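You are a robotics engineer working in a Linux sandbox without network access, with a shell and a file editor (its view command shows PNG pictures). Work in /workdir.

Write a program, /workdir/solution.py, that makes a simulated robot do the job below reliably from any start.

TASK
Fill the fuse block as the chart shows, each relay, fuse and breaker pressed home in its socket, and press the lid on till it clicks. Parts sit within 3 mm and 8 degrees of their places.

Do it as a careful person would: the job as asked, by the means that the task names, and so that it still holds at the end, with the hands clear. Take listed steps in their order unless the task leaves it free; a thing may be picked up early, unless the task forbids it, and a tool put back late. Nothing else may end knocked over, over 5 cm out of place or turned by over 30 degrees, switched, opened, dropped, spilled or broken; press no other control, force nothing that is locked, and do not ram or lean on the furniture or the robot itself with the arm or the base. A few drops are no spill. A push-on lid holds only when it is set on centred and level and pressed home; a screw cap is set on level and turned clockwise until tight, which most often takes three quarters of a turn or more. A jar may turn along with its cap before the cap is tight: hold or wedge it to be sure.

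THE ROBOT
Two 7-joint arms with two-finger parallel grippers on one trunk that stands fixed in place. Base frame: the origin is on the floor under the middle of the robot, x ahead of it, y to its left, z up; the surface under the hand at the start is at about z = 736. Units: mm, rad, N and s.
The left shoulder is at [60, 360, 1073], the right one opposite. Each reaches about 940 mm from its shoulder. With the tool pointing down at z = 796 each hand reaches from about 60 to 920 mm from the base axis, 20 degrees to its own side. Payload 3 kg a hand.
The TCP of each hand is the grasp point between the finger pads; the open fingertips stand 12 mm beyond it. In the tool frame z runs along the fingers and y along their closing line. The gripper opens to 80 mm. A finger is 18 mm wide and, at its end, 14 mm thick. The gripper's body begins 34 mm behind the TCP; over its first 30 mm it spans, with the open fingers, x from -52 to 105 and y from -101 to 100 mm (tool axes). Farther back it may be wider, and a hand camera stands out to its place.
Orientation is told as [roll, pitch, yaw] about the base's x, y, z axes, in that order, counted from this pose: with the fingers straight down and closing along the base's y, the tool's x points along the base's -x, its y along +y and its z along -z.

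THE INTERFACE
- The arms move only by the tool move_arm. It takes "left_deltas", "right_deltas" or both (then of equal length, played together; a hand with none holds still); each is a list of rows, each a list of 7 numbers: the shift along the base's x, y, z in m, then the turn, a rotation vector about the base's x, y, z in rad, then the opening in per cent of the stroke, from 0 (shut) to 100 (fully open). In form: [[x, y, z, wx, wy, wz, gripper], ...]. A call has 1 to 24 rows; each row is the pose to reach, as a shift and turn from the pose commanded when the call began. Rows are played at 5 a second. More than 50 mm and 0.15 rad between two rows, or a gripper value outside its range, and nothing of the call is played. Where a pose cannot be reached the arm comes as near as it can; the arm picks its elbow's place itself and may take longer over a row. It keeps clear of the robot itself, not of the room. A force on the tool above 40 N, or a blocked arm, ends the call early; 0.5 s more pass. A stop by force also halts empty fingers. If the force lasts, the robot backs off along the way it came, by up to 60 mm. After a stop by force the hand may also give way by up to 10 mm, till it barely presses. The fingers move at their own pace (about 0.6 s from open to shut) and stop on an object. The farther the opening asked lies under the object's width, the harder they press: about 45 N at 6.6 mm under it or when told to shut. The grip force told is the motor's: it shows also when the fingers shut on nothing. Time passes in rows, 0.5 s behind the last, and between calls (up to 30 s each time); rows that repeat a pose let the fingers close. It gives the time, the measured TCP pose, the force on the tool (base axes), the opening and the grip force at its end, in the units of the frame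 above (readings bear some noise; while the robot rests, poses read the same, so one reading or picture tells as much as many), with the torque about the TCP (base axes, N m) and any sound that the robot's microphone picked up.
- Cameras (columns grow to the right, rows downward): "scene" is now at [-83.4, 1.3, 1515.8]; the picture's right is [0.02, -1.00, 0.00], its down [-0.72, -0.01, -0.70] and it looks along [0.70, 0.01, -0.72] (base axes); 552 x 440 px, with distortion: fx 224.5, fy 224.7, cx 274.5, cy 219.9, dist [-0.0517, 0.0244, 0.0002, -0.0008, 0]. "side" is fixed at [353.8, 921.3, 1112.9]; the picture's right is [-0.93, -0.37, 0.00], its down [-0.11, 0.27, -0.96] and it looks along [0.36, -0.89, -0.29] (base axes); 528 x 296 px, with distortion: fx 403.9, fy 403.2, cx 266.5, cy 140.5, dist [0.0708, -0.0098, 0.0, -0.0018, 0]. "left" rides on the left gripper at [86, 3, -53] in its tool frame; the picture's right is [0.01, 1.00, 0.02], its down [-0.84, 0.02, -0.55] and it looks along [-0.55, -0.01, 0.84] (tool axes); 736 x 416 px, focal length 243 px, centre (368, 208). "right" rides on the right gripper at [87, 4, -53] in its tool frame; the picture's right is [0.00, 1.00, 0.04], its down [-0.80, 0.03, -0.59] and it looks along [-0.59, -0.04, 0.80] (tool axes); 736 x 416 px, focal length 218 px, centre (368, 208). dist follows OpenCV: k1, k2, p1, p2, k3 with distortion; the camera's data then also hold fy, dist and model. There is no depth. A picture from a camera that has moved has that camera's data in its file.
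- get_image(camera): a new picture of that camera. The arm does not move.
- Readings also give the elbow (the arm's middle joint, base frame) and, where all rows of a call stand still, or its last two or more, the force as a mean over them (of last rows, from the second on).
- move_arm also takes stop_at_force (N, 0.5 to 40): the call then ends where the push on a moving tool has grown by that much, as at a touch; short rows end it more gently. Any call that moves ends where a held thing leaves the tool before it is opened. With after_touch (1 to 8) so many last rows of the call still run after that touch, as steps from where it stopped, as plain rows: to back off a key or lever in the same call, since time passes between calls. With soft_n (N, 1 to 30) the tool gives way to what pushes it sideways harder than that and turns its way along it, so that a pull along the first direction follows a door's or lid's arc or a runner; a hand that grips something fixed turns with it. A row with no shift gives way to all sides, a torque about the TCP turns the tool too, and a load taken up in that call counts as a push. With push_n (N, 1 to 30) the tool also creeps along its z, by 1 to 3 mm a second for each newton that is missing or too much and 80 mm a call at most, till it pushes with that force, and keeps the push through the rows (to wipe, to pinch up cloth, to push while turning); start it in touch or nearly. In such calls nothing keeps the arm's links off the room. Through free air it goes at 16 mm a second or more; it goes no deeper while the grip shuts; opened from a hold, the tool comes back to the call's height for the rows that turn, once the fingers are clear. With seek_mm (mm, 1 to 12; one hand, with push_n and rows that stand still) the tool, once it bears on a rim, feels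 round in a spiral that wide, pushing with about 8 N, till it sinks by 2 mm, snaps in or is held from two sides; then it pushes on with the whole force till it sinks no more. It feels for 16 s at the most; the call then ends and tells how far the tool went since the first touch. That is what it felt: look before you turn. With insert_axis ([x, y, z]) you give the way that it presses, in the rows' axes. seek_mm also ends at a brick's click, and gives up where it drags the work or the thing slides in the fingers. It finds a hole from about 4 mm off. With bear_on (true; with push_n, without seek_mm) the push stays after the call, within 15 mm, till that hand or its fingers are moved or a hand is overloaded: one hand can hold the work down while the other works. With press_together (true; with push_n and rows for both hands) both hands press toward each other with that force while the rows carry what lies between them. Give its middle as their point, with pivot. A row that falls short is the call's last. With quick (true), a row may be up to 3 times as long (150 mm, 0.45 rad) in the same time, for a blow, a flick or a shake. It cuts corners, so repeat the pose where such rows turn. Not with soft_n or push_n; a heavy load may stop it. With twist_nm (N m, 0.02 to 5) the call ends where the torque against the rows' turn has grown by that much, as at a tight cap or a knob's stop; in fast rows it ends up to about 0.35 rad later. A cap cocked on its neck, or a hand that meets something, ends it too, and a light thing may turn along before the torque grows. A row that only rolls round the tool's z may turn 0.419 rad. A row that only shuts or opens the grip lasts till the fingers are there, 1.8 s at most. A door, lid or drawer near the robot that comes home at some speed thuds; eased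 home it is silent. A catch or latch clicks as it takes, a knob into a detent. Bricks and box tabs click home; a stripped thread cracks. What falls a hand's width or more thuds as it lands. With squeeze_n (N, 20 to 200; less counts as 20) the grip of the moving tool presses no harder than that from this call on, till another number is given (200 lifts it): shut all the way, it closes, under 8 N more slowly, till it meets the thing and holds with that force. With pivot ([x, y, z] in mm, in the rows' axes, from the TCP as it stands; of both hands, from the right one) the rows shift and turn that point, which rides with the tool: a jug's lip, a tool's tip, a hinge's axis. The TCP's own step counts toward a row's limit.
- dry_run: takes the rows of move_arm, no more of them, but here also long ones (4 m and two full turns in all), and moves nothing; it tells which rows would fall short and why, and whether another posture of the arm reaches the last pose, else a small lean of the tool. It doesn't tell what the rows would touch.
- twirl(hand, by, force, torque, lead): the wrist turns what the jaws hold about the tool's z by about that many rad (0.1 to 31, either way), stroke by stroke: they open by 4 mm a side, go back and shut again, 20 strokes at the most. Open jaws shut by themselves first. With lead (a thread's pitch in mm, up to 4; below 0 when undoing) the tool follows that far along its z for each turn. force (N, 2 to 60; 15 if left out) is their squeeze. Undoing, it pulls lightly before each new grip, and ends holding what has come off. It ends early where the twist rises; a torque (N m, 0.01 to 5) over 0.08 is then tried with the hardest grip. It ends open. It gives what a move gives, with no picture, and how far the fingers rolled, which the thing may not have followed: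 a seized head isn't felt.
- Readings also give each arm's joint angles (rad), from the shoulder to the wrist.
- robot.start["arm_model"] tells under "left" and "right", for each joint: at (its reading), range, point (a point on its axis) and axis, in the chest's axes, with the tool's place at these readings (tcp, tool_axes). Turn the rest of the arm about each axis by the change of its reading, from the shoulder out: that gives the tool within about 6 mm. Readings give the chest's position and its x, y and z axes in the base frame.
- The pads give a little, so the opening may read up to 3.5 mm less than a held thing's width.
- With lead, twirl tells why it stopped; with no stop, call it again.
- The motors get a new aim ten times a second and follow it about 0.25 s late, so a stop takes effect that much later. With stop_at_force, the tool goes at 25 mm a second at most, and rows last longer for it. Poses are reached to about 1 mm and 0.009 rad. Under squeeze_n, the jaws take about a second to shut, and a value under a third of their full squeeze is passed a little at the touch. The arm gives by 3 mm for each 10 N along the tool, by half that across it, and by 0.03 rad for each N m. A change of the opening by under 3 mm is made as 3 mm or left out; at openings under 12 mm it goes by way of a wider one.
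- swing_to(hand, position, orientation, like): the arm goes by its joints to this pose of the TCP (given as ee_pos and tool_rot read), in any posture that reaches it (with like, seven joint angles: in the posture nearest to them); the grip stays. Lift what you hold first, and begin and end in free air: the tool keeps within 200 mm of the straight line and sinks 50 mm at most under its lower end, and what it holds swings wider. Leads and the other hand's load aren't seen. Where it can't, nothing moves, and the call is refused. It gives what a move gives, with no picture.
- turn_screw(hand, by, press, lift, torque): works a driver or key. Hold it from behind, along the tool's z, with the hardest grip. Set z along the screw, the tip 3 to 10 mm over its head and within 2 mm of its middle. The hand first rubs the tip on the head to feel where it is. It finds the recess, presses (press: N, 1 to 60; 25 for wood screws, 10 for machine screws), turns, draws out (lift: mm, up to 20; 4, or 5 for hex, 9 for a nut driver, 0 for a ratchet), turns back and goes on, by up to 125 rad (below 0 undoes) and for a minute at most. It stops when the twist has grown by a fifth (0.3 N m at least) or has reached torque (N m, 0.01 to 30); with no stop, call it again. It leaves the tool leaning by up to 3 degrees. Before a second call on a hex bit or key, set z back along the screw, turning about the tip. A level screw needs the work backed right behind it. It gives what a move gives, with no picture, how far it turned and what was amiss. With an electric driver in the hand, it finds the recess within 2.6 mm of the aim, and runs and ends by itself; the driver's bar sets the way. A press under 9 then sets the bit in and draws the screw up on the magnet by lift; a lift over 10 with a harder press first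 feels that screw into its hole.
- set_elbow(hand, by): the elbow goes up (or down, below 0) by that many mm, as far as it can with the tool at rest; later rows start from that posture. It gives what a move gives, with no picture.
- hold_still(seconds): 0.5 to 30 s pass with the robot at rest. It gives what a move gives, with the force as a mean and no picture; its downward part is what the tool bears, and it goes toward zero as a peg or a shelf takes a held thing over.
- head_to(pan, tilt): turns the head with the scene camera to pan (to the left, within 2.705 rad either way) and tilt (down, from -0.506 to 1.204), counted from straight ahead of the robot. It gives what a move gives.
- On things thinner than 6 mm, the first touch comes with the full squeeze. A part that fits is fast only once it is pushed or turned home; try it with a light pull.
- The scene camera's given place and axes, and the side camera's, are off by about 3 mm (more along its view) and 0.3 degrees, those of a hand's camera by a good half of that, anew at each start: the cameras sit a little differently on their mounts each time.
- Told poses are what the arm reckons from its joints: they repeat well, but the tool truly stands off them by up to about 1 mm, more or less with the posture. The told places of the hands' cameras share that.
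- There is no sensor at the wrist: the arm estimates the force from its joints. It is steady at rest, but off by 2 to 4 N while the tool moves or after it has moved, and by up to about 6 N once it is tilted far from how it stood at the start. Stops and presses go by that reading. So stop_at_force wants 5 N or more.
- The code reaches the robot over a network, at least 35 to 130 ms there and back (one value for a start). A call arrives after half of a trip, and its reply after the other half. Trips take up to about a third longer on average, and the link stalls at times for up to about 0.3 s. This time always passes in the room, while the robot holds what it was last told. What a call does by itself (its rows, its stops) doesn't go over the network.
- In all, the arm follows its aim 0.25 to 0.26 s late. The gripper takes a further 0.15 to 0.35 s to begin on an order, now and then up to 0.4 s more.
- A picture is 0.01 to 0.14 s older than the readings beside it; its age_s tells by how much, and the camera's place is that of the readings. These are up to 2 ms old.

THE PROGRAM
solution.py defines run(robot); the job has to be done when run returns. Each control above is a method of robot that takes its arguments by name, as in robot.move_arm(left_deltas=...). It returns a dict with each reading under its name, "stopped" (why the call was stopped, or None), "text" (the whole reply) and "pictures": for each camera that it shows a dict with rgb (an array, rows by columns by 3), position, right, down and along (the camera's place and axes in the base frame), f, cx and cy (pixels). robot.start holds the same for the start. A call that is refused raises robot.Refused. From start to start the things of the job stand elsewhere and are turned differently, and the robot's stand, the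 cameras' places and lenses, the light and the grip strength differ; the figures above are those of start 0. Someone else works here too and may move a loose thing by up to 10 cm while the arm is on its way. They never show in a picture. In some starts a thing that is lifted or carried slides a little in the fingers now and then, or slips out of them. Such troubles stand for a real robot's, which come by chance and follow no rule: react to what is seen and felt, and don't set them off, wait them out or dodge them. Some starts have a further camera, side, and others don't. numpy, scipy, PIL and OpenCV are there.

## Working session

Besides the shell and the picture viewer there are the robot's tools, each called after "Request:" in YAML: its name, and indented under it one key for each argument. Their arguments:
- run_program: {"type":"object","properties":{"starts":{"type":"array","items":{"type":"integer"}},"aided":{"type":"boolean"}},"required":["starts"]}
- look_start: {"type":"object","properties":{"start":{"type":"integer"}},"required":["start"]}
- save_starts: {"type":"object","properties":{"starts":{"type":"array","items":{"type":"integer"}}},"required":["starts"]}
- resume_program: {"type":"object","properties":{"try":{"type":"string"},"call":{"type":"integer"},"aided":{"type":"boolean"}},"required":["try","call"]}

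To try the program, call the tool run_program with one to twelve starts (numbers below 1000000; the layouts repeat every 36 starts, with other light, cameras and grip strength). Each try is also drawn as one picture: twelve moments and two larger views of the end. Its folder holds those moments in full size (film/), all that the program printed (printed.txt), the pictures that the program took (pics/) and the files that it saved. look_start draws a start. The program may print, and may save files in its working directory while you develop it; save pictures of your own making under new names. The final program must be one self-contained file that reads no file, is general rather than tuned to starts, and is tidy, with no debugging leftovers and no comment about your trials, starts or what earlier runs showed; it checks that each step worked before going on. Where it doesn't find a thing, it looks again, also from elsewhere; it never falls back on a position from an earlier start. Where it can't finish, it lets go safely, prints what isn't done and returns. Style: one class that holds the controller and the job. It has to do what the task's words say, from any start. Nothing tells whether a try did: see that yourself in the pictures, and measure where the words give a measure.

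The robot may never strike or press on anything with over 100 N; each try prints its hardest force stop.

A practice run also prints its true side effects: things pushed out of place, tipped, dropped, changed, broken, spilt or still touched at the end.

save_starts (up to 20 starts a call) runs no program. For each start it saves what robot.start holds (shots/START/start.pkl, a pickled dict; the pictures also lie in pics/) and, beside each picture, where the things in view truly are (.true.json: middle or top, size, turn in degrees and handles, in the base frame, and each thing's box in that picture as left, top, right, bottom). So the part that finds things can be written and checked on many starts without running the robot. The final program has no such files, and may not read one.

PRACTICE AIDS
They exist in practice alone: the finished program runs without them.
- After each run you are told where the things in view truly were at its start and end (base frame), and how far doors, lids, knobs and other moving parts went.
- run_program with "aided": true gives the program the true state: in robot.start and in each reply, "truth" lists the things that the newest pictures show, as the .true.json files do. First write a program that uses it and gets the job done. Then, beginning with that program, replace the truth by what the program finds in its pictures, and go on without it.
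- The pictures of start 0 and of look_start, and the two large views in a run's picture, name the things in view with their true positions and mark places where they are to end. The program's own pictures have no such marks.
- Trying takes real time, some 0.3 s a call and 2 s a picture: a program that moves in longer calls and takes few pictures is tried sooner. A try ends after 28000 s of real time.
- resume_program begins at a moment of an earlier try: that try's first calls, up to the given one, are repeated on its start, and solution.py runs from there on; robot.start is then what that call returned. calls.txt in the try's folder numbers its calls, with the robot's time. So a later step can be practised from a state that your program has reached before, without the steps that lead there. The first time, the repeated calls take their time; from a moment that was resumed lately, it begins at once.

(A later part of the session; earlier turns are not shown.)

```bash
cd /workdir && cat src/00_head.py src/10_geom.py src/20_vision.py
```

```text
"""Fill a fuse block as its chart shows, then press the lid on.

The loose parts lie on their sides. One hand picks a part up by its edges and offers it to the
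other, which takes it from the top and presses it into its socket until it snaps. Lengths are in
mm and angles in rad; a pose is a 4 x 4 matrix in the base frame.
"""
from itertools import product
from types import SimpleNamespace as Record

import cv2
import numpy as np
from scipy import ndimage
from scipy.optimize import least_squares, linear_sum_assignment
from scipy.spatial.transform import Rotation

HANDS = ("left", "right")
OTHER = {"left": "right", "right": "left"}
SIDE = {"left": 1, "right": -1}
DEG = np.pi / 180
UP = np.array([0.0, 0.0, 1.0])
TOOL_DOWN = np.diag([-1.0, 1.0, -1.0, 1.0])
STROKE = 80.0
FINGERTIP = 12.0
HOVER = 100.0
# Things are handled this far before the block: a dropped one tumbles, and must stay on the table.
FORECOURT = 160.0
ROUGH_TABLE_HEIGHT = 738.0
TOUCH, LIGHT_PUSH, HARD_PUSH, STEADY_PULL = 6.0, 18.0, 37.0, 28.0
MOST_STEPS = 120
# The viewing distance of each look over the table, and how far its aim is shifted outward.
SURVEYS = [(250, 0), (300, 0), (200, 40), (220, -50), (280, 70), (180, -20)]
# Where to feel for a socket, in steps across and along the closing line.
SEARCH = [(0, 0), (1, 0), (-1, 0), (0, 1), (0, -1)]


# ---------------------------------------------------------------------- poses and boxes

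def shift(x=0.0, y=0.0, z=0.0):
    """Translation; arrays give a stack of poses."""
    offset = np.stack(np.broadcast_arrays(x, y, z), -1)
    pose = np.tile(np.eye(4), offset.shape[:-1] + (1, 1))
    pose[..., :3, 3] = offset
    return pose


def turn(x=0.0, y=0.0, z=0.0):
    """Rotation by a rotation vector; arrays give a stack of poses."""
    vector = np.stack(np.broadcast_arrays(x, y, z), -1)
    pose = np.tile(np.eye(4), vector.shape[:-1] + (1, 1))
    matrices = Rotation.from_rotvec(vector.reshape(-1, 3)).as_matrix()
    pose[..., :3, :3] = matrices.reshape(vector.shape + (3,))
    return pose


def facing(yaw=0.0, pitch=0.0):
    """The tool pointing down, pitched about its closing line and then turned about the vertical."""
    return turn(z=yaw) @ turn(y=pitch) @ TOOL_DOWN


def inverse(pose):
    return np.linalg.inv(pose)


def apply(pose, points):
    """Points (n, 3) of a pose's own frame, in the outer frame."""
    return points @ np.swapaxes(pose[..., :3, :3], -1, -2) + pose[..., None, :3, 3]


def place(pose):
    return pose[..., :3, 3]


def length(vectors):
    return np.linalg.norm(vectors, axis=-1)


def unit(vectors):
    return vectors / (length(vectors)[..., None] + 1e-12)


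def rotation_between(start, goal):
    relative = goal[..., :3, :3] @ np.swapaxes(start[..., :3, :3], -1, -2)
    return Rotation.from_matrix(relative).as_rotvec()


def heading(vector):
    return np.arctan2(vector[..., 1], vector[..., 0])


def grid(*axes):
    """All combinations of the axes' values, one flat array for each axis."""
    return [values.ravel() for values in np.meshgrid(*axes, indexing="ij")]


def stretch(scale):
    return np.diag([scale, scale, scale, 1.0])


def box(x, y, z):
    """The map of the cube from -1 to 1 onto a box. A side is a range, or half a centred size."""
    sides = np.array([side if np.ndim(side) else (-side, side) for side in (x, y, z)])
    return shift(*sides.mean(1)) @ np.diag([*np.ptp(sides, axis=1) / 2, 1])


def lowest(boxes):
    """Height of the lowest corner among some boxes."""
    return (boxes[..., 2, 3] - np.abs(boxes[..., 2, :3]).sum(-1)).min(-1)


def gap(first, second):
    """Distance between pairs of boxes along their best separating axis; below zero in overlap."""
    edges = np.concatenate([first[:, :3, :3], second[:, :3, :3]], 2)
    rows = np.swapaxes(edges, 1, 2)
    crossed = np.cross(rows[:, :3, None], rows[:, None, 3:]).reshape(-1, 9, 3)
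    axes = unit(np.concatenate([rows, crossed + 1e-6], 1))
    apart = np.abs(axes @ (place(first) - place(second))[..., None])[..., 0]
    return (apart - np.abs(axes @ edges).sum(2)).max(1)


def clearance(bodies, obstacles, enough=30.0):
    """Least distance from the obstacles for each of a stack of bodies, all made of boxes."""
    if len(bodies) > 1 and bodies.size * len(obstacles) > 1e6:
        halves = np.array_split(bodies, 2)
        return np.concatenate([clearance(half, obstacles, enough) for half in halves])
    reach = np.abs(bodies[..., None, :3, :3]).sum(-1) + np.abs(obstacles[:, :3, :3]).sum(-1)
    gaps = (np.abs(place(bodies)[..., None, :] - place(obstacles)) - reach).max(-1)
    near = np.nonzero(gaps < enough)
    gaps[near] = gap(bodies[near[:-1]], obstacles[near[-1]])
    return gaps.min((-1, -2), initial=enough)


def hidden(eyes, points, boxes):
    """Whether any of the boxes stands in the line of sight from an eye to a point."""
    blocked = np.zeros(np.broadcast_shapes(eyes.shape, points.shape)[:-1], bool)
    for to_cube in inverse(boxes):
        start = apply(to_cube, eyes)
        way = apply(to_cube, points) - start + 1e-9
        enter = ((-np.sign(way) - start) / way).max(-1)
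        leave = ((np.sign(way) - start) / way).min(-1)
        blocked |= np.maximum(enter, 0) < np.minimum(leave, 1)
    return blocked


def covered(points, boxes):
    """Which points lie in or under any of the boxes."""
    return hidden(points + 60 * UP, points - 2 * UP, boxes)


def project(view, points):
    """Pixel coordinates of points; what lies behind the camera lands far outside."""
    local = (points - place(view.camera)) @ view.camera[:3, :3]
    return view.centre + view.focal * local[..., :2] / np.maximum(local[..., 2:], 1e-3)


def sample(image, pixels, interpolation=cv2.INTER_LINEAR):
    """Values of an image at a two-dimensional array of pixel coordinates."""
    return cv2.remap(image, pixels.astype(np.float32), None, interpolation)


# ---------------------------------------------------------------------- finding the block's print

def beyond(x, y, half):
    """How far points lie outside a rectangle round the origin; below zero inside it."""
    return np.maximum(np.abs(x) - half[0], np.abs(y) - half[1])


def socket_print(style, x, y, line):
    to_frame = np.abs(beyond(np.abs(x) - style.slot[0], np.abs(y) - style.slot[1], style.frame))
    to_line = np.minimum(np.abs(beyond(x, y, style.outline)), to_frame + 0.8 * line)
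    return np.float32(np.exp(-0.5 * (to_line / line) ** 2))


def lattice(half_x, half_y, pitch):
    """Coordinates of a raster round the origin, with x along its rows."""
    rows, columns = int(half_x / pitch), int(half_y / pitch)
    return np.mgrid[-rows:rows + 1, -columns:columns + 1] * pitch


def flatten(view, image, plane, x, y):
    """What an image shows at a raster of points on a plane."""
    return sample(image, project(view, apply(plane, np.stack([x, y, 0 * x], -1))))


def match_pattern(flat, pattern, plane, pitch, yaws, scales):
    """The best correlation of a turned and scaled pattern with a raster on a plane."""
    size = np.array(pattern.shape)
    matches = []
    for yaw, scale in product(yaws, scales):
        rotation = turn(z=yaw)[:2, :2]
        half = (np.abs(rotation) @ size * scale / 2).astype(int)
        offsets = np.moveaxis(lattice(*half, 1), 0, -1) @ rotation / scale
        template = sample(np.float32(pattern - pattern.mean()), (offsets + size // 2)[..., ::-1])
        scores = cv2.matchTemplate(flat, template, cv2.TM_CCOEFF_NORMED)
        peak = np.unravel_index(scores.argmax(), scores.shape) + half - np.array(flat.shape) // 2
        matches.append(Record(score=scores.max(), scale=scale,
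                              pose=plane @ shift(*peak * pitch) @ turn(z=yaw)))
    return best_of(matches)


def find_print(view):
    """The rough pose and scale of the block's top in one view."""
    pitch = 1.5
    plane = shift(670, 0, ROUGH_TABLE_HEIGHT + BLOCK_HEIGHT)
    flat = flatten(view, view.grey, plane, *lattice(250, 520, pitch))
    lines = np.minimum(cv2.morphologyEx(np.log(flat + 20), cv2.MORPH_TOPHAT, np.ones((5, 5))), 0.4)
    x, y = lattice(66, 97, pitch)
    pattern = sum(socket_print(STYLES[style], x - a, y - b, 1.4) for style, a, b in SOCKETS)
    return match_pattern(lines, pattern, plane, pitch,
                         np.arange(-30, 31, 3) * DEG, np.arange(0.82, 1.19, 0.03))


def sight_sockets(view, block, scale):
    """The sockets that a view shows near where they are expected: nominal places and pixels."""
    pitch, slack = 1 / 3, 21
    places, pixels = [], []
    for style, x, y in SOCKETS:
        half = np.ceil(STYLES[style].outline) + 2.1
        plane = block @ stretch(scale) @ shift(x, y)
        flat = flatten(view, view.grey, plane, *lattice(*half + slack * pitch, pitch))
        template = socket_print(STYLES[style], *lattice(*half, pitch), 0.6)
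        scores = cv2.matchTemplate(flat, template, cv2.TM_CCOEFF_NORMED)
        if scores.max() > 0.55:
            peak = ndimage.center_of_mass(np.maximum(scores - 0.85 * scores.max(), 0))
            places.append((x, y, 0))
            pixels.append(project(view, place(plane @ shift(*np.subtract(peak, slack) * pitch))))
    return np.reshape(places, (-1, 3)), np.reshape(pixels, (-1, 2))


# ---------------------------------------------------------------------- fitting shapes to views

CLEAR_MATCH, LID_MATCH = 0.47, 0.35
# The moves that a fit may try, one to a row: a shift and a turn in the base's axes.
FREE = np.diag([1.5, 1.5, 1.5, 0.1, 0.1, 0.1])
LEVEL = FREE[[0, 1, 5]]
# Upright, on the broad side, on the narrow side and on the head.
ATTITUDES = turn(x=[0, 0, np.pi / 2, np.pi], y=[0, np.pi / 2, 0, 0])
TILTS = (-0.37, 0, 0.37)
QUARTER_TURNS = turn(*Rotation.create_group("O").as_rotvec().T)


def best_of(matches):
    return max(matches, key=lambda match: match.score)


def doubtful(thing):
    """Whether a thing is known only from a poor match."""
    return thing.score is not None and thing.score < CLEAR_MATCH


def develop(view, neutral):
    """Add maps of colour, paint and edge direction to a view, given the colour of a mid grey."""
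    red, green, blue = cv2.split(cv2.GaussianBlur(np.float32(view.rgb / neutral), (0, 0), 0.7))
    light, brightest = (red + green + blue) / 3, np.maximum(np.maximum(red, green), blue)
    opposed = np.dstack([0.6 * light, red - (green + blue) / 2, 0.87 * (green - blue)])
    tint = opposed[..., 1:] / (brightest[..., None] + 0.15)
    unprinted = cv2.morphologyEx(light, cv2.MORPH_OPEN, np.ones((7, 7)))
    view.colour = np.dstack([tint, 0.2 * np.log(unprinted + 0.15)])
    vivid = length(tint)
    plain = np.clip(2 - 2.4 * vivid / np.clip(np.percentile(vivid, 75), 0.2, 0.55), 0, 1)
    dark = np.clip(4 - 5.5 * brightest, 0, 1)
    unlike_wood = np.maximum(-tint[..., 0], 0)
    view.paints = [dark, plain * (1 - dark), np.clip(5 * (vivid + unlike_wood) - 1.5, 0, 1)]
    across, down = (cv2.Scharr(opposed, -1, *order) / 32 for order in ((1, 0), (0, 1)))
    strongest = cv2.dilate((across ** 2 + down ** 2).sum(2), np.ones((3, 3)))
    doubled_angle = np.dstack([(across ** 2 - down ** 2).sum(2), 2 * (across * down).sum(2)])
    edges = doubled_angle / (strongest[..., None] + 0.02 ** 2)
    view.edges = [cv2.GaussianBlur(edges, (0, 0), blur) * blur for blur in (3.0, 1.4)] + [edges]


def blurred(view, width):
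    """A view whose edges reach farther, for a rough fit."""
    blurs = width * np.array([2, 1.4, 1])
    edges = [cv2.GaussianBlur(view.edges[2], (0, 0), blur) * float(blur) for blur in blurs]
    return Record(**{**vars(view), "edges": edges})


def against_block(view):
    """A view in which black and grey only count where they differ from the block's mid grey."""
    lighter = 20 * view.colour[..., 2] - 0.55
    plain = view.paints[BLACK] + view.paints[GREY]
    paints = [np.clip(plain * (0.4 + sign * lighter), 0, 1) for sign in (-1, 1)]
    paints = [cv2.blur(paint, (5, 5)) for paint in paints + [view.paints[COLOURED]]]
    return Record(**{**vars(view), "paints": paints})


def discord(part, views):
    """How much the views differ on a part's upper face. Where there is none, they differ much."""
    body = max(boxes_of([part])[0] @ QUARTER_TURNS, key=lambda solid: unit(solid[:3, 2])[2])
    across = np.linspace(-0.7, 0.7, 9)
    face = apply(body, np.stack(grid(across, across, [1]), -1))[None]
    looks = np.log([sample(view.grey, project(view, face))[0] + 30 for view in views])
    return (looks - looks.mean(1, keepdims=True)).std(0).mean()


def agreement(shape, poses, views, sharpness=2):
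    """How well a shape at each of a stack of poses explains the views, from about 0 to 1."""
    count = len(shape.steps)
    body = shape.on_body[:count]
    total = 0
    for view in views:
        to_camera = np.float32(inverse(view.camera) @ poses)
        eyes = -place(to_camera)[:, None] @ to_camera[:, :3, :3]
        local = apply(to_camera, np.float32(shape.points))
        rays = local[..., :2] / np.maximum(local[..., 2:], 1)
        pixels = np.float32(view.centre) + np.float32(view.focal) * rays
        shown = np.ones(rays.shape[:2], bool)
        shown[:, ~shape.on_body] = ~hidden(eyes, shape.points[~shape.on_body], shape.boxes[:1])

        steps = np.float32(shape.steps) @ np.swapaxes(to_camera[:, :3, :3], 1, 2)
        u, v = np.moveaxis(steps[..., :2] - rays[:, :count] * steps[..., 2:], -1, 0)
        size = np.hypot(u, v) + 1e-6
        cosine, sine = np.moveaxis(sample(view.edges[sharpness], pixels[:, :count]), -1, 0)
        edge = (cosine * (v * v - u * u) - 2 * sine * u * v) / size ** 2
        one, two = (eyes[:, 0] @ normal.T > (normal * shape.points[:count]).sum(1)
                    for normal in shape.faces)
        outline, crease = one ^ two, one & two & body
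        weight = size * shown[:, :count] * (outline * np.where(body, 1, 0.5) + 0.2 * crease)
        total += (edge * weight).sum(1) / (weight.sum(1) + 1e-6)

        if shape.paint is not None:
            paint, below = (sample(view.paints[kind], pixels[:, count:count + 8])
                            for kind in (shape.paint, shape.underside))
            paint = np.maximum(paint, -poses[:, 2, 2:3] * below)
            metal, pins = sample(view.paints[GREY], pixels[:, count:])[:, 8:], shown[:, count + 8:]
            total += 0.4 * (paint.mean(1) - 1) + 0.15 * (metal * pins).sum(1) / (pins.sum(1) + 1)
    return total / len(views)


def polish(shape, poses, views, freedom, rounds):
    """Improve each of a few poses by ever smaller trial moves."""
    chance = np.random.default_rng(0)
    for size, sharpness in rounds:
        moves = size * chance.normal(size=(8 * len(freedom), len(freedom))) @ freedom
        moves[0] = 0
        trials = turn(*moves[:, 3:].T * 20 / length(shape.half)) @ poses[:, None]
        trials[..., :3, 3] = place(poses)[:, None] + moves[:, :3]
        scores = agreement(shape, trials.reshape(-1, 4, 4), views, sharpness)
        scores = scores.reshape(len(poses), -1)
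        poses = trials[np.arange(len(poses)), scores.argmax(1)]
    order = np.argsort(-scores.max(1))
    return poses[order], scores.max()


def fit(shape, guesses, views, freedom):
    """The best match of a shape near any of a stack of poses."""
    guesses = guesses.reshape(-1, 4, 4)
    batches = np.array_split(guesses, len(guesses) // 1000 + 1)
    scores = np.concatenate([agreement(shape, batch, views, 0) for batch in batches])
    poses = guesses[np.argsort(-scores)[:200]]
    bodies = poses @ shape.boxes[0]
    alike = length(bodies[:, None] - bodies).max(-1) < 6
    poses = poses[~np.tril(alike, -1).any(1)][:20]
    poses, _ = polish(shape, poses, views, freedom, [(1.5, 1), (1, 1), (0.6, 1), (0.3, 2)])
    lengthwise = shift(*np.outer(poses[0, :2, 2], (4, -4))) @ poses[0]
    poses, score = polish(shape, np.concatenate([poses[:4], lengthwise]), views, freedom,
                          [(0.5 * 0.72 ** n, 2) for n in range(7)])
    return Record(shape=shape, pose=poses[0], score=score)


def fit_propped(shape, spot, views):
    """The best match of a large shape that lies tilted or raised over a spot on the table."""
    steps, tilts = np.arange(-40, 41, 20), np.arange(-2, 3) * 0.33
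    x, y, rise, roll, pitch, yaw = grid(steps, steps, (0, 30, 60), tilts, tilts,
                                        np.arange(0, 180, 15) * DEG)
    attitudes = turn(roll, pitch) @ turn(z=yaw)
    guesses = shift(*spot) @ shift(x, y, rise - lowest(attitudes[:, None] @ shape.boxes))
    match = Record(pose=guesses @ attitudes)
    for blur in (4, 2, 1):
        match = fit(shape, match.pose, [blurred(view, blur) for view in views], 1.5 * blur * FREE)
    return fit(shape, match.pose, views, FREE)


def find_chart(views, ground):
    """The pose and scale of the chart's face, which leans back from the table behind the block."""
    pitch = 4
    x, y = lattice(135, 190, pitch)
    pattern = -sum(beyond(x - CHART_ZOOM * a, y - CHART_ZOOM * b, STYLES[style].cell) < 0
                   for style, a, b in SOCKETS)
    guesses = []
    for view, yaw in product(views, np.arange(-32, 33, 4) * DEG):
        plane = ground @ shift(320, 0, CHART_HEIGHT / 2) @ turn(z=yaw) @ turn(y=-60 * DEG)
        flat = flatten(view, np.float32(view.rgb.min(2)), plane, *lattice(350, 700, pitch))
        guess = match_pattern(flat, pattern, plane, pitch, [0], np.geomspace(0.6, 1.8, 45))
        eye, ray = place(view.camera), place(guess.pose) - place(view.camera)
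        to_table = (eye[2] - ground[2, 3]) / (guess.scale * CHART_HEIGHT / 2 - ray[2])
        guess.pose[:3, 3], guess.scale = eye + to_table * ray, to_table * guess.scale
        guesses.append(guess)
    guess = best_of(guesses)
    x, y, yaw = grid(np.arange(-24, 25, 8), np.arange(-16, 17, 8), np.arange(-6, 7, 3) * DEG)
    matches = []
    for scale in guess.scale * np.linspace(0.95, 1.05, 7):
        poses = turn(z=yaw) @ guess.pose
        poses[:, :3, 3] = place(shift(x, y, (scale - guess.scale) * CHART_HEIGHT / 2) @ guess.pose)
        matches.append(fit(make_chart(scale), poses, views, 2 * LEVEL))
    return best_of(matches)


def resting_poses(shape, spot, reach, pitch, attitudes):
    """Poses in which a shape may rest on a level surface near a spot on it."""
    steps = np.arange(-reach, reach + 1, pitch)
    x, y, yaw = grid(steps, steps, np.arange(0, 2 * np.pi, 1.3 * pitch / length(shape.half)))
    around = (shift(*spot) @ shift(x, y) @ turn(z=yaw))[np.hypot(x, y) < 1.15 * reach]
    return around[:, None] @ shift(z=-lowest(attitudes[:, None] @ shape.boxes)) @ attitudes


def clarity(view, points, solids):
    """How much of a view a level patch at each point fills: nothing where it is out of sight."""
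    pixels = project(view, points)
    toward = place(view.camera) - points
    share = toward[..., 2] * (250 / length(toward)) ** 3 / 250
    seen = (pixels > 8).all(-1) & (pixels < view.limit).all(-1) & (share > 0.15)
    seen[seen] = ~hidden(place(view.camera)[None], points[seen], solids)
    return share * seen


def top_points(solid, pitch):
    """A raster of points on the top of a box, away from its edges."""
    half = length(solid[:3, :2].T)
    x, y = lattice(*half - 5, pitch)
    return apply(solid, np.stack([x / half[0], y / half[1], np.ones(x.shape)], -1))


def oddness(views, points, solids):
    """For a raster of points, the share of the views in which each differs from most others.

    On a vivid surface a change of hue counts most, since shadows change the rest.
    """
    odd, total = np.zeros(points.shape[:2]), 0.05
    for view in views:
        weight = clarity(view, points, solids)
        if np.count_nonzero(weight) > 150:
            colours = sample(view.colour, project(view, points))
            usual = np.median(colours[weight > 0], 0)
            vivid = length(usual[:2])
            change = (colours - usual * (0.95, 0.95, 1)) @ turn(z=heading(usual))[:3, :3]
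            odd += weight * (length(change * (1, 1 + 3 * vivid, 1)) > 0.05 + 0.22 * vivid)
            total += weight
    return odd / total


def stands_out(part, points, odd):
    """Whether a match differs from its surface: by its body or, if it is clear, by its pins."""
    body, pins = (np.sum(odd[covered(points, boxes)] - 0.6)
                  for boxes in np.split(boxes_of([part]), [1]))
    return body > -3 or pins > 3 and not doubtful(part)


def tint_at(views, points):
    """The typical tint at some points: a vector whose direction is the hue."""
    return np.median([sample(view.colour, project(view, points[None]))[0, :, :2]
                      for view in views], (0, 1))
```

```bash
cd /workdir && cat src/25_class.py src/50_look.py src/70_job.py
```

```text
class FuseBlockJob:
    """The robot's controller and the job. A step that goes wrong raises a RuntimeError."""

    def __init__(self, robot):
        self.robot = robot
        self.state = robot.start
        self.arms = robot.start["arm_model"]
        self.chest = shift(*robot.start["chest position"])
        self.chest[:3, :3] = np.transpose(robot.start["chest axes"])
        self.asked_opening = dict.fromkeys(HANDS, STROKE)
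        self.held = dict.fromkeys(HANDS)
        self.arm_offset = {hand: np.zeros(3) for hand in HANDS}
        self.mount_error = {hand: np.eye(4) for hand in HANDS}
        self.neutral = {}
        self.first_views = [self.make_view(hand, robot.start["pictures"][hand]) for hand in HANDS]
        self.mount = {view.hand: inverse(self.pose(view.hand)) @ view.camera
                      for view in self.first_views}
        self.ground, self.scale = shift(z=ROUGH_TABLE_HEIGHT), 1.0
        self.fixtures = np.empty((0, 4, 4))
        self.surfaces, self.sockets, self.parts, self.lids, self.setbacks = [], [], [], [], []
        self.rim = None  # the lid's seat
        self.aim = None  # the socket or seat that is being filled
        self.spare_views, self.snapped = [], False
        self.chance = np.random.default_rng(0)

    # ------------------------------------------------------------------ looking

    def make_view(self, hand, picture):
        told = shift(*picture["position"])
        told[:3, :3] = np.transpose([picture["right"], picture["down"], picture["along"]])
        view = Record(hand=hand, told=told, focal=picture["f"], rgb=picture["rgb"],
                      centre=np.array([picture["cx"], picture["cy"]]) - 0.5,
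                      grey=picture["rgb"].mean(2, dtype=np.float32))
        self.correct(view)
        fingers = project(view, place(self.pose(hand) @ shift(9, 0, FINGERTIP)))
        view.limit = np.array([view.grey.shape[1], fingers[1]]) - 8
        if self.neutral:
            develop(view, self.neutral[hand])
        return view

    def correct(self, view):
        view.camera = shift(*self.arm_offset[view.hand]) @ view.told @ self.mount_error[view.hand]

    def picture(self, hand):
        return self.make_view(hand, self.robot.get_image(camera=hand)["pictures"][hand])

    def look(self, hand, target, distance, yaw=None, pitch=0.0, apart_from=None):
        """A view of a point from as steeply above it as the arm allows.

        The tool keeps near the given yaw and pitch, and the camera apart from another view's.
        """
        slants, bearings = grid(np.arange(15, 61, 15) * DEG, np.arange(12) * 30 * DEG)
        directions = np.vstack([UP, (turn(z=bearings) @ turn(y=slants))[:, :3, 2]])
        eyes = target + distance * directions
        around = target + np.array([(0, 0, 0), (9, 9, 0), (9, -9, 0), (-9, 9, 0), (-9, -9, 0)])
        blocked = hidden(eyes[:, None], around, self.solids()).mean(1)
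        costs = np.arccos(directions[:, 2]) + 3 * blocked
        if apart_from:
            taken = unit(place(apart_from.camera) - target)
            costs += 4 * np.maximum(0, 0.5 - length(directions - taken))

        which, yaws, pitches, leans = grid(
            range(len(eyes)), np.arange(-180, 180, 20) * DEG, (-0.35, 0, 0.35), (0, 0.45))
        bearing = heading(target - self.shoulder(hand))
        tools = turn(leans * np.sin(bearing), -leans * np.cos(bearing)) @ facing(yaws, pitches)
        cameras = tools @ self.mount[hand]
        tools = shift(*(eyes[which] - place(cameras)).T) @ tools
        sight = -(directions[which, None] @ cameras[:, :3, :3])[:, 0]
        off_centre = sight[:, :2] / np.maximum(sight[:, 2:], 0.01) - (0, -0.25)
        framed = (np.abs(off_centre) < (0.45, 0.27)).all(1)
        costs = costs[which] + 0.3 * (leans + length(off_centre)) + 0.15 * np.abs(pitches - pitch)
        if yaw is not None:
            costs += 2 * (1 - np.cos(yaws - yaw)) + 2 * np.abs(pitches - pitch)
        self.go(hand, tools[framed], costs[framed])
        return self.picture(hand)

    def calibrate(self, views):
        """Fit the block's pose and size, the cameras' mounts and the offset between the arms."""
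        guesses = [find_print(view) for view in views]
        sightings = [sight_sockets(view, guess.pose, guess.scale)
                     for view, guess in zip(views, guesses)]
        rough = guesses[np.argmax([len(places) for places, _ in sightings])]
        spread = np.r_[[30] * 3, 0.1, 0.1, [1.5] * 3, ([2] * 3 + [0.004] * 3) * 2]

        def residuals(unknowns):
            values = unknowns * spread
            self.scale = rough.scale + values[4]
            self.ground = (rough.pose @ shift(*values[:3] - BLOCK_HEIGHT * UP) @ turn(z=values[3]))
            for hand, error in zip(HANDS, values[8:].reshape(2, 6)):
                self.arm_offset[hand] = SIDE[hand] * values[5:8] / 2
                self.mount_error[hand] = shift(*error[:3]) @ turn(*error[3:])
            errors = [0.5 * unknowns]
            for view, (places, pixels) in zip(views, sightings):
                self.correct(view)
                errors.append(project(view, apply(self.block_top(), self.scale * places)) - pixels)
            return np.concatenate(errors, axis=None)

        for _ in range(2):
            solution = least_squares(residuals, np.zeros(len(spread)), loss="soft_l1", f_scale=0.5)
            errors = residuals(solution.x)[len(spread):]
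            sightings = [sight_sockets(view, self.block_top(), self.scale) for view in views]
        if len(errors) < 8 * len(views) or np.median(np.abs(errors)) > 0.6:
            raise RuntimeError("the views of the block do not agree")
        for hand in HANDS:
            tops = [flatten(view, view.rgb, self.block_top(), *lattice(55, 85, 5))
                    for view in views if view.hand == hand]
            self.neutral[hand] = np.median(tops, (0, 1, 2))
        for view in views:
            develop(view, self.neutral[view.hand])

    def block_top(self):
        return self.ground @ shift(z=self.scale * BLOCK_HEIGHT)

    def find_holder(self, side, views):
        """The best match of the slotted holder on one side of the block."""
        shape = make_shape([stretch(self.scale) @ HOLDER_BOXES[side]], GREY, 22)
        x, y, yaw = grid(np.arange(-150, 100, 8), np.arange(190, 380, 8), np.arange(-12, 13, 4))
        guesses = self.ground @ shift(x, SIDE[side] * y) @ turn(z=yaw * DEG)
        beside_block = place(self.ground @ shift(0, 270 * SIDE[side], 50))
        return fit(shape, guesses, self.clearest(views, beside_block, 4) or views, 2 * LEVEL)

    def find_lid(self, views):
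        """The best match of the lid at the largest black patches over the table."""
        shape, pitch = make_lid(self.scale), 10
        points = top_points(self.ground @ WORK_AREA, pitch) + 2 * shape.half[2] * UP
        weights = np.array([clarity(view, points - 5 * UP, self.fixtures) for view in views])
        black = [sample(view.paints[BLACK], project(view, points)) for view in views]
        black = ndimage.gaussian_filter((weights * black).sum(0) / (weights.sum(0) + 0.05), 4)
        spots, matches = [], []
        for _ in range(3):
            spots.append(points.reshape(-1, 3)[black.argmax()])
            black[length(points - spots[-1]) < 80] = 0
        for spot in spots + [place(self.block_top())]:
            clearest = self.clearest(views, spot + 30 * UP, 3) or views
            foot = spot - 2 * shape.half[2] * UP
            guesses = resting_poses(shape, foot, 48, 8, ATTITUDES[:1])
            matches += [fit(shape, guesses, clearest, 2 * LEVEL),
                        fit_propped(shape, foot, clearest)]
            matches[-1].score -= 0.05
            for match in matches[-2:]:  # the block has much the same shape
                match.score *= length(place(match.pose) - place(self.fixtures[0])) > 25
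            if best_of(matches).score > 0.45:
                break
        return best_of(matches)

    def look_twice(self, target, distance):
        """Views of a point from two sides, by the nearer hand while the other keeps away."""
        hand, other = self.nearest_hands(target)
        self.park(other)
        first = self.look(hand, target, distance)
        return [first, self.look(hand, target, distance, apart_from=first)]

    def inspect_lid(self):
        """Look closely at the lid, and farther around if it is not where it was."""
        target = place(self.lids[0].pose) + 25 * UP
        for distance in (240, 330, 280):
            views = self.look_twice(target, distance)
            self.lids = []
            self.lids = [self.find_lid(views)]
            moved = length((place(self.lids[0].pose) - target)[:2])
            if self.lids[0].score > LID_MATCH and moved < 40:
                return True
            if moved < 250:
                target = place(self.lids[0].pose) + 25 * UP
        return False

    def inspect(self, target, distance, radius):
        """Note the loose parts round a place anew. Returns them, the nearest first."""
        found = self.find_parts(self.look_twice(target, distance), target, radius)
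        self.parts = found + [
            part for part in self.parts if body_gap(part, boxes_of(found)) > -3
            and length(place(part.pose) - target) > (40 if doubtful(part) else 15)]
        return sorted(found, key=lambda part: length(place(part.pose) - target))

    def survey(self, distance, offset):
        """Look over the whole work area and note the holders, the lid and all loose parts."""
        views, self.spare_views = self.spare_views, []
        ahead = heading(self.ground[:, 0])
        for hand in HANDS:
            self.park(OTHER[hand])
            for x, y, yaw in ((-210, 130, 0), (-160, 400, 0), (120, 400, 0), (-30, 135, 0),
                              (140, 130, np.pi)):
                target = place(self.ground @ shift(x, SIDE[hand] * (y + offset), 8))
                views.append(self.look(hand, target, distance, ahead + yaw, 0.35))
        if not self.surfaces:
            matches = [self.find_holder(side, views) for side in HANDS]
            holders = boxes_of([match for match in matches if match.score > 0.2])
            self.surfaces = [self.ground @ WORK_AREA, *holders]
            self.fixtures = np.concatenate([self.fixtures, holders])
        self.lids = []
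        self.lids = [self.find_lid(views)]
        if self.lids[0].score < LID_MATCH:
            self.attempt(self.inspect_lid)
        self.parts = self.find_parts(views, place(self.ground), np.inf)
        self.pair_fuses()

    def pair_fuses(self):
        """Pair the fuses with the chart's cells all at once, to learn how the light shifts hues."""
        fuses = [part for part in self.parts if part.shape.name == "fuse" and not doubtful(part)]
        sockets = [socket for socket in self.empty_sockets() if socket.shape.name == "fuse"]
        likeness = [unit(fuse.tint) @ socket.printed for fuse, socket in product(fuses, sockets)]
        likeness = np.reshape(likeness, (len(fuses), len(sockets))) - np.cos(18 * DEG)
        for row, column in zip(*linear_sum_assignment(np.maximum(likeness, 0), maximize=True)):
            if likeness[row, column] > 0:
                sockets[column].tint = unit(sockets[column].printed + unit(fuses[row].tint))

    def clearest(self, views, point, count):
        solids = self.solids()
        shares = np.array([clarity(view, point[None], solids)[0] for view in views])
        return [views[index] for index in np.argsort(-shares)[:count] if shares[index] > 0]

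    def identify(self, spot, views, slotted):
        """The best matches of each kind of part at a spot on a surface, which may have slots."""
        around = place(shift(*spot) @ shift(*grid((-8, 0, 8), (-8, 0, 8), [6])))[None]
        paints = np.mean([[sample(paint, project(view, around)) for paint in view.paints]
                          for view in views], 0).max((1, 2))
        matches = []
        for shape in shapes_of(self.sockets):
            if max(paints[shape.paint], paints[shape.underside]) < 0.4 * paints.max():
                continue
            guesses = resting_poses(shape, spot, 12, 4, ATTITUDES[:3] if slotted else ATTITUDES)
            guesses[:, 0, 2, 3] -= shape.travel * slotted
            guesses[:, 1] = guesses[:, 1] @ turn(y=shape.lean)
            matches.append(fit(shape, guesses, views, LEVEL))
        best = best_of(matches).score
        if best < 0.55 and len(views) > 1:
            roll, pitch, yaw, rise = grid(TILTS, TILTS, np.arange(4) * np.pi / 2, (2, 6, 10))
            for level in [match for match in matches if match.score > best - 0.15]:
                guesses = turn(roll, pitch) @ turn(z=yaw) @ level.pose
                guesses[:, :3, 3] = place(level.pose) + rise[:, None] * UP
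                matches.append(fit(level.shape, guesses, views, FREE))
                matches[-1].score -= 0.1
        return matches

    def find_strays(self, views, centre, radius):
        """Matches of missing parts in any pose on the block, or on and between the seated ones."""
        solids = self.solids()
        points = top_points(self.fixtures[0], 4).reshape(-1, 1, 3) + np.outer(range(4, 45, 5), UP)
        points = points[length((points[:, 0] - centre)[:, :2]) < radius]
        views = self.clearest(views, points[:, -1].mean(0), 3) if len(points) else []
        if len(views) < 2:
            return []
        views = [against_block(view) for view in views]
        weights = np.array([clarity(view, points, solids) for view in views])
        spots = shift(*points.reshape(-1, 3).T)
        room = clearance(spots[:, None] @ box(1, 1, 1), solids)
        roll, pitch, yaw = grid(TILTS, TILTS, np.arange(0, 180, 18) * DEG)
        attitudes = (turn(roll, pitch) @ turn(z=yaw))[:, None] @ ATTITUDES[:3]
        matches = []
        for shape in shapes_of(self.empty_sockets()):
            paint = [sample(view.paints[shape.paint], project(view, points)) for view in views]
            paint = ((weights * paint).sum(0) / (weights.sum(0) + 0.05)).ravel()
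            left = spots[(paint > 0.7) & (room > shape.half.min() - 3) & (room < 22)]
            for _ in range(20):
                if len(left):
                    near = max(length(place(left)[::3, None] - place(left)) < 12, key=np.sum)
                    rough = fit(shape, left[near, None, None] @ attitudes, views, FREE)
                    matches.append(fit(shape, rough.pose @ QUARTER_TURNS, views, FREE))
                    matches[-1].score -= 0.8 * discord(matches[-1], views)
                    left = left[~near]
        matches = [part for part in matches if part.score > 0.3 and body_gap(part, solids) > -3.5]
        return [part for part in matches if not doubtful(part) or part is best_of(matches)]

    def find_parts(self, views, centre, radius):
        """The loose parts that the views show near a point."""
        solids = self.solids()
        matches = self.find_strays(views, centre, 0.8 * radius)
        for index, surface in enumerate(self.surfaces + list(boxes_of(self.lids)[:1])):
            points = top_points(surface, 3) + 3 * UP
            near = length((points - centre)[..., :2]) < radius
            if not near.any():
                continue
            odd = oddness(views, points, solids)
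            unexplained = ndimage.gaussian_filter(odd, 1.3) * near
            while unexplained.max() > 0.55:
                oddest = (unexplained + 0.01 * ndimage.uniform_filter(odd, 9)).argmax()
                spot = points.reshape(-1, 3)[oddest]
                unexplained[length(points - spot) < 15] = 0
                clearest = self.clearest(views, spot, 3) or views[:1]
                likely = [part for part in self.identify(spot - 3 * UP, clearest, index > 0)
                          if part.score > 0.3 and body_gap(part, solids) > -7
                          and stands_out(part, points, odd)]
                if likely:
                    matches.append(best_of(likely))
                    explained = covered(points, boxes_of(matches[-1:]))
                    unexplained[ndimage.binary_dilation(explained, iterations=3)] = 0
        parts = []
        for part in sorted(matches, key=lambda match: -match.score):
            if body_gap(part, boxes_of(parts)) > -4:
                inside = apply(part.pose, part.shape.points[len(part.shape.steps):][:8])
                part.tint = tint_at(self.clearest(views, place(part.pose), 3) or views, inside)
                parts.append(part)
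        return parts

    # ------------------------------------------------------------------ the job

    def find_block(self, trial):
        """Locate the block and calibrate both hands' cameras on it."""
        views = self.first_views
        if trial:
            self.fixtures = shift(z=ROUGH_TABLE_HEIGHT) @ [box((0, 1300), 900, (0, 280))]
            views = self.look_twice(np.array([600, 150 * (trial - 2), ROUGH_TABLE_HEIGHT]), 400)
        rough = best_of([find_print(view) for view in views])
        if rough.score < 0.35:
            raise RuntimeError("the block is not in sight")
        self.ground = rough.pose @ shift(z=-BLOCK_HEIGHT)
        self.fixtures = self.ground @ UNEXPLORED
        for hand in sorted(HANDS, key=lambda hand: -SIDE[hand] * self.pose(hand)[1, 3]):
            self.park(hand)
        views, target = [], place(rough.pose) + 30 * UP
        for hand in HANDS:
            self.park(OTHER[hand])
            bearing = heading(target - self.shoulder(hand))
            for yaw, pitch in ((-170, 0.35), (-90, 0), (70, 0), (0, 0.35), (0, -0.35)):
                self.look(hand, target, 160 + 10 * trial, bearing + SIDE[hand] * yaw * DEG, pitch)
                self.state = self.robot.hold_still(seconds=0.5)
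                views.append(self.picture(hand))
        self.calibrate(views)
        self.spare_views = views
        lid = make_lid(self.scale)
        self.rim = Record(shape=lid, pose=self.block_top() @ shift(z=lid.half[2] - lid.travel),
                          tint=np.zeros(2), filled=False, tries=0)

    def read_chart(self, trial):
        """Find the chart behind the block and note what it shows for each socket."""
        x, y, z = grid(np.arange(-60, -300, -30), (100, 0, -100), (220, 170))
        costs = np.abs(x + 60 + 30 * trial) + np.abs(y - 100 + 60 * trial) - z
        views = []
        for hand in reversed(HANDS):
            self.park(OTHER[hand])
            poses = self.block_top() @ shift(x, SIDE[hand] * y, z) @ facing(0, -50 * DEG)
            self.go(hand, poses, costs)
            views.append(self.picture(hand))
        chart = find_chart(views, self.ground)
        if chart.score < 0.42:
            raise RuntimeError("the chart is not in sight")
        face = chart.pose @ stretch(chart.shape.scale)
        self.fixtures = np.concatenate([self.ground @ stretch(self.scale) @ BLOCK_BOXES,
                                        [face @ CHART_BOX]])
        shapes = {name: make_part(name, self.scale) for name in PARTS}
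        beside_text = np.array(list(product((-5, 0, 5), (-25, 25), [0])))
        for style, x, y in SOCKETS:
            tint = tint_at(views, apply(face @ shift(CHART_ZOOM * x, CHART_ZOOM * y), beside_text))
            shape = shapes["breaker" if style == "fuse" and length(tint) < 0.25 else style]
            seat = self.block_top() @ shift(self.scale * x, self.scale * y, shape.half[2])
            self.sockets.append(Record(shape=shape, pose=seat, printed=unit(tint), tint=unit(tint),
                                       filled=False, tries=0))

    def empty_sockets(self):
        return [socket for socket in self.sockets if not socket.filled]

    def socket_for(self, part):
        """An empty socket that the chart gives a part, if there is one; fuses go by their hue."""
        sockets = [socket for socket in self.sockets if socket.shape is part.shape]
        if part.shape.name == "fuse":
            nearest = max(sockets, key=lambda socket: socket.tint @ part.tint)
            sockets = [socket for socket in sockets
                       if socket.printed @ nearest.printed > np.cos(10 * DEG)]
        empty = [socket for socket in sockets if not socket.filled]
        return min(empty, key=lambda socket: socket.tries, default=None)

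    def troubles(self, part):
        """How often things have gone wrong at a part's place and at its socket."""
        socket = self.socket_for(part)
        return self.setbacks_at(part.pose) + (socket.tries if socket else 0)

    def urgency(self, part):
        """Untroubled parts go first: the one last handled, then those near or behind the block."""
        drop_off = np.array([[self.front(), 0, part.pose[2, 3]]])
        behind = hidden(drop_off, place(part.pose)[None], self.fixtures[:1] @ stretch(1.2))[0]
        return (self.troubles(part) + doubtful(part), doubtful(part), part.score is not None,
                body_gap(part, self.fixtures[:1]) * (0.2 if behind else 1))

    def worth_a_look(self, part, patience):
        """Whether to go to a part: once only, if it seems to belong nowhere."""
        return self.troubles(part) < (patience if self.socket_for(part) else 1)

    def fit_part(self, expected):
        """Look at a part and take it a step farther, or look around for it if it is gone."""
        spot, troubles = place(expected.pose), self.setbacks_at(expected.pose)
        stuck = troubles > 0 and troubles % 2 == 0 and not doubtful(expected)
        to_lid = body_gap(expected, boxes_of(self.lids))
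        if troubles and to_lid < 200 and self.inspect_lid() and stuck and to_lid < 110:
            self.advance(self.lids[0], self.rim, aside=True)
        elif stuck:
            self.unseat_beside(expected)
        found = self.inspect(spot, 155 + 15 * (troubles % 3), 50)
        sure = [part for part in found
                if part.score > CLEAR_MATCH - 0.035 * troubles and self.socket_for(part)]
        if any(part.shape is expected.shape for part in sure):
            self.advance(sure[0], self.socket_for(sure[0]))
            return
        self.setbacks.append(spot)
        if not doubtful(expected):
            self.inspect(spot, 260, 170)

    def unseat_beside(self, part):
        """Lay aside the seated parts that hem in a loose one."""
        for socket in self.sockets:
            if socket.filled and body_gap(part, boxes_of([socket])) < 6:
                socket.filled = False
                if self.plan_pick(socket, socket):
                    self.advance(socket, socket, aside=True)
                else:
                    socket.filled = True

    def search_block(self):
        """Look closely for parts that have fallen between the seated ones."""
        for x, y in product((-35, 35), (-65, 0, 65)):
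            self.inspect(place(self.block_top() @ shift(x, y, 20)), 155, 70)

    def uncover(self):
        """Move the lid aside, in case it hides a part."""
        if self.lids and self.inspect_lid():
            self.advance(self.lids[0], self.rim, aside=True)

    def fill_sockets(self):
        """Fit part after part; look everything over again when only troublesome ones are left."""
        surveys = 0
        for _ in range(MOST_STEPS):
            if not self.empty_sockets():
                return
            parts = [part for part in self.parts if self.worth_a_look(part, 3 * surveys)]
            if parts:
                self.attempt(self.fit_part, min(parts, key=self.urgency))
            elif surveys < len(SURVEYS):
                if surveys == len(SURVEYS) - 2:
                    self.attempt(self.uncover)
                self.attempt(self.survey, *SURVEYS[surveys])
                found = [part for part in self.parts if not doubtful(part)]
                if surveys and len(found) < len(self.empty_sockets()):
                    self.attempt(self.search_block)
                surveys += 1
        raise RuntimeError("not every part could be found and fitted")

    def fit_lid(self, trial):
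        if self.lids and self.inspect_lid():
            self.advance(self.lids[0], self.rim)
        else:
            self.survey(*SURVEYS[trial % len(SURVEYS)])

    def close_lid(self):
        for trial in range(12):
            self.attempt(self.fit_lid, trial)
            if self.rim.filled:
                return
        raise RuntimeError("the lid could not be put on")

    def attempt(self, step, *arguments):
        """Carry out a step. Returns whether it went well."""
        try:
            step(*arguments)
        except RuntimeError as setback:
            print(f"Setback: {setback}.")
            return False
        return True

    def run(self):
        try:
            for step in (self.find_block, self.read_chart):
                if not any(self.attempt(step, trial) for trial in range(4)):
                    raise RuntimeError("the block and its chart could not be made out")
            self.fill_sockets()
            self.close_lid()
        except (RuntimeError, self.robot.Refused) as trouble:
            print(f"Giving up: {trouble}.")
        for hand in HANDS:
            if self.held[hand]:
                self.set_down(hand)
            self.attempt(self.park, hand)
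        if self.rim and self.rim.filled:
            print("The block is filled and its lid is on.")
        else:
            names = [socket.shape.name for socket in self.empty_sockets()]
            print("Not in place:", ", ".join((names if self.sockets else ["all parts"]) + ["lid"]))


def run(robot):
    FuseBlockJob(robot).run()
```

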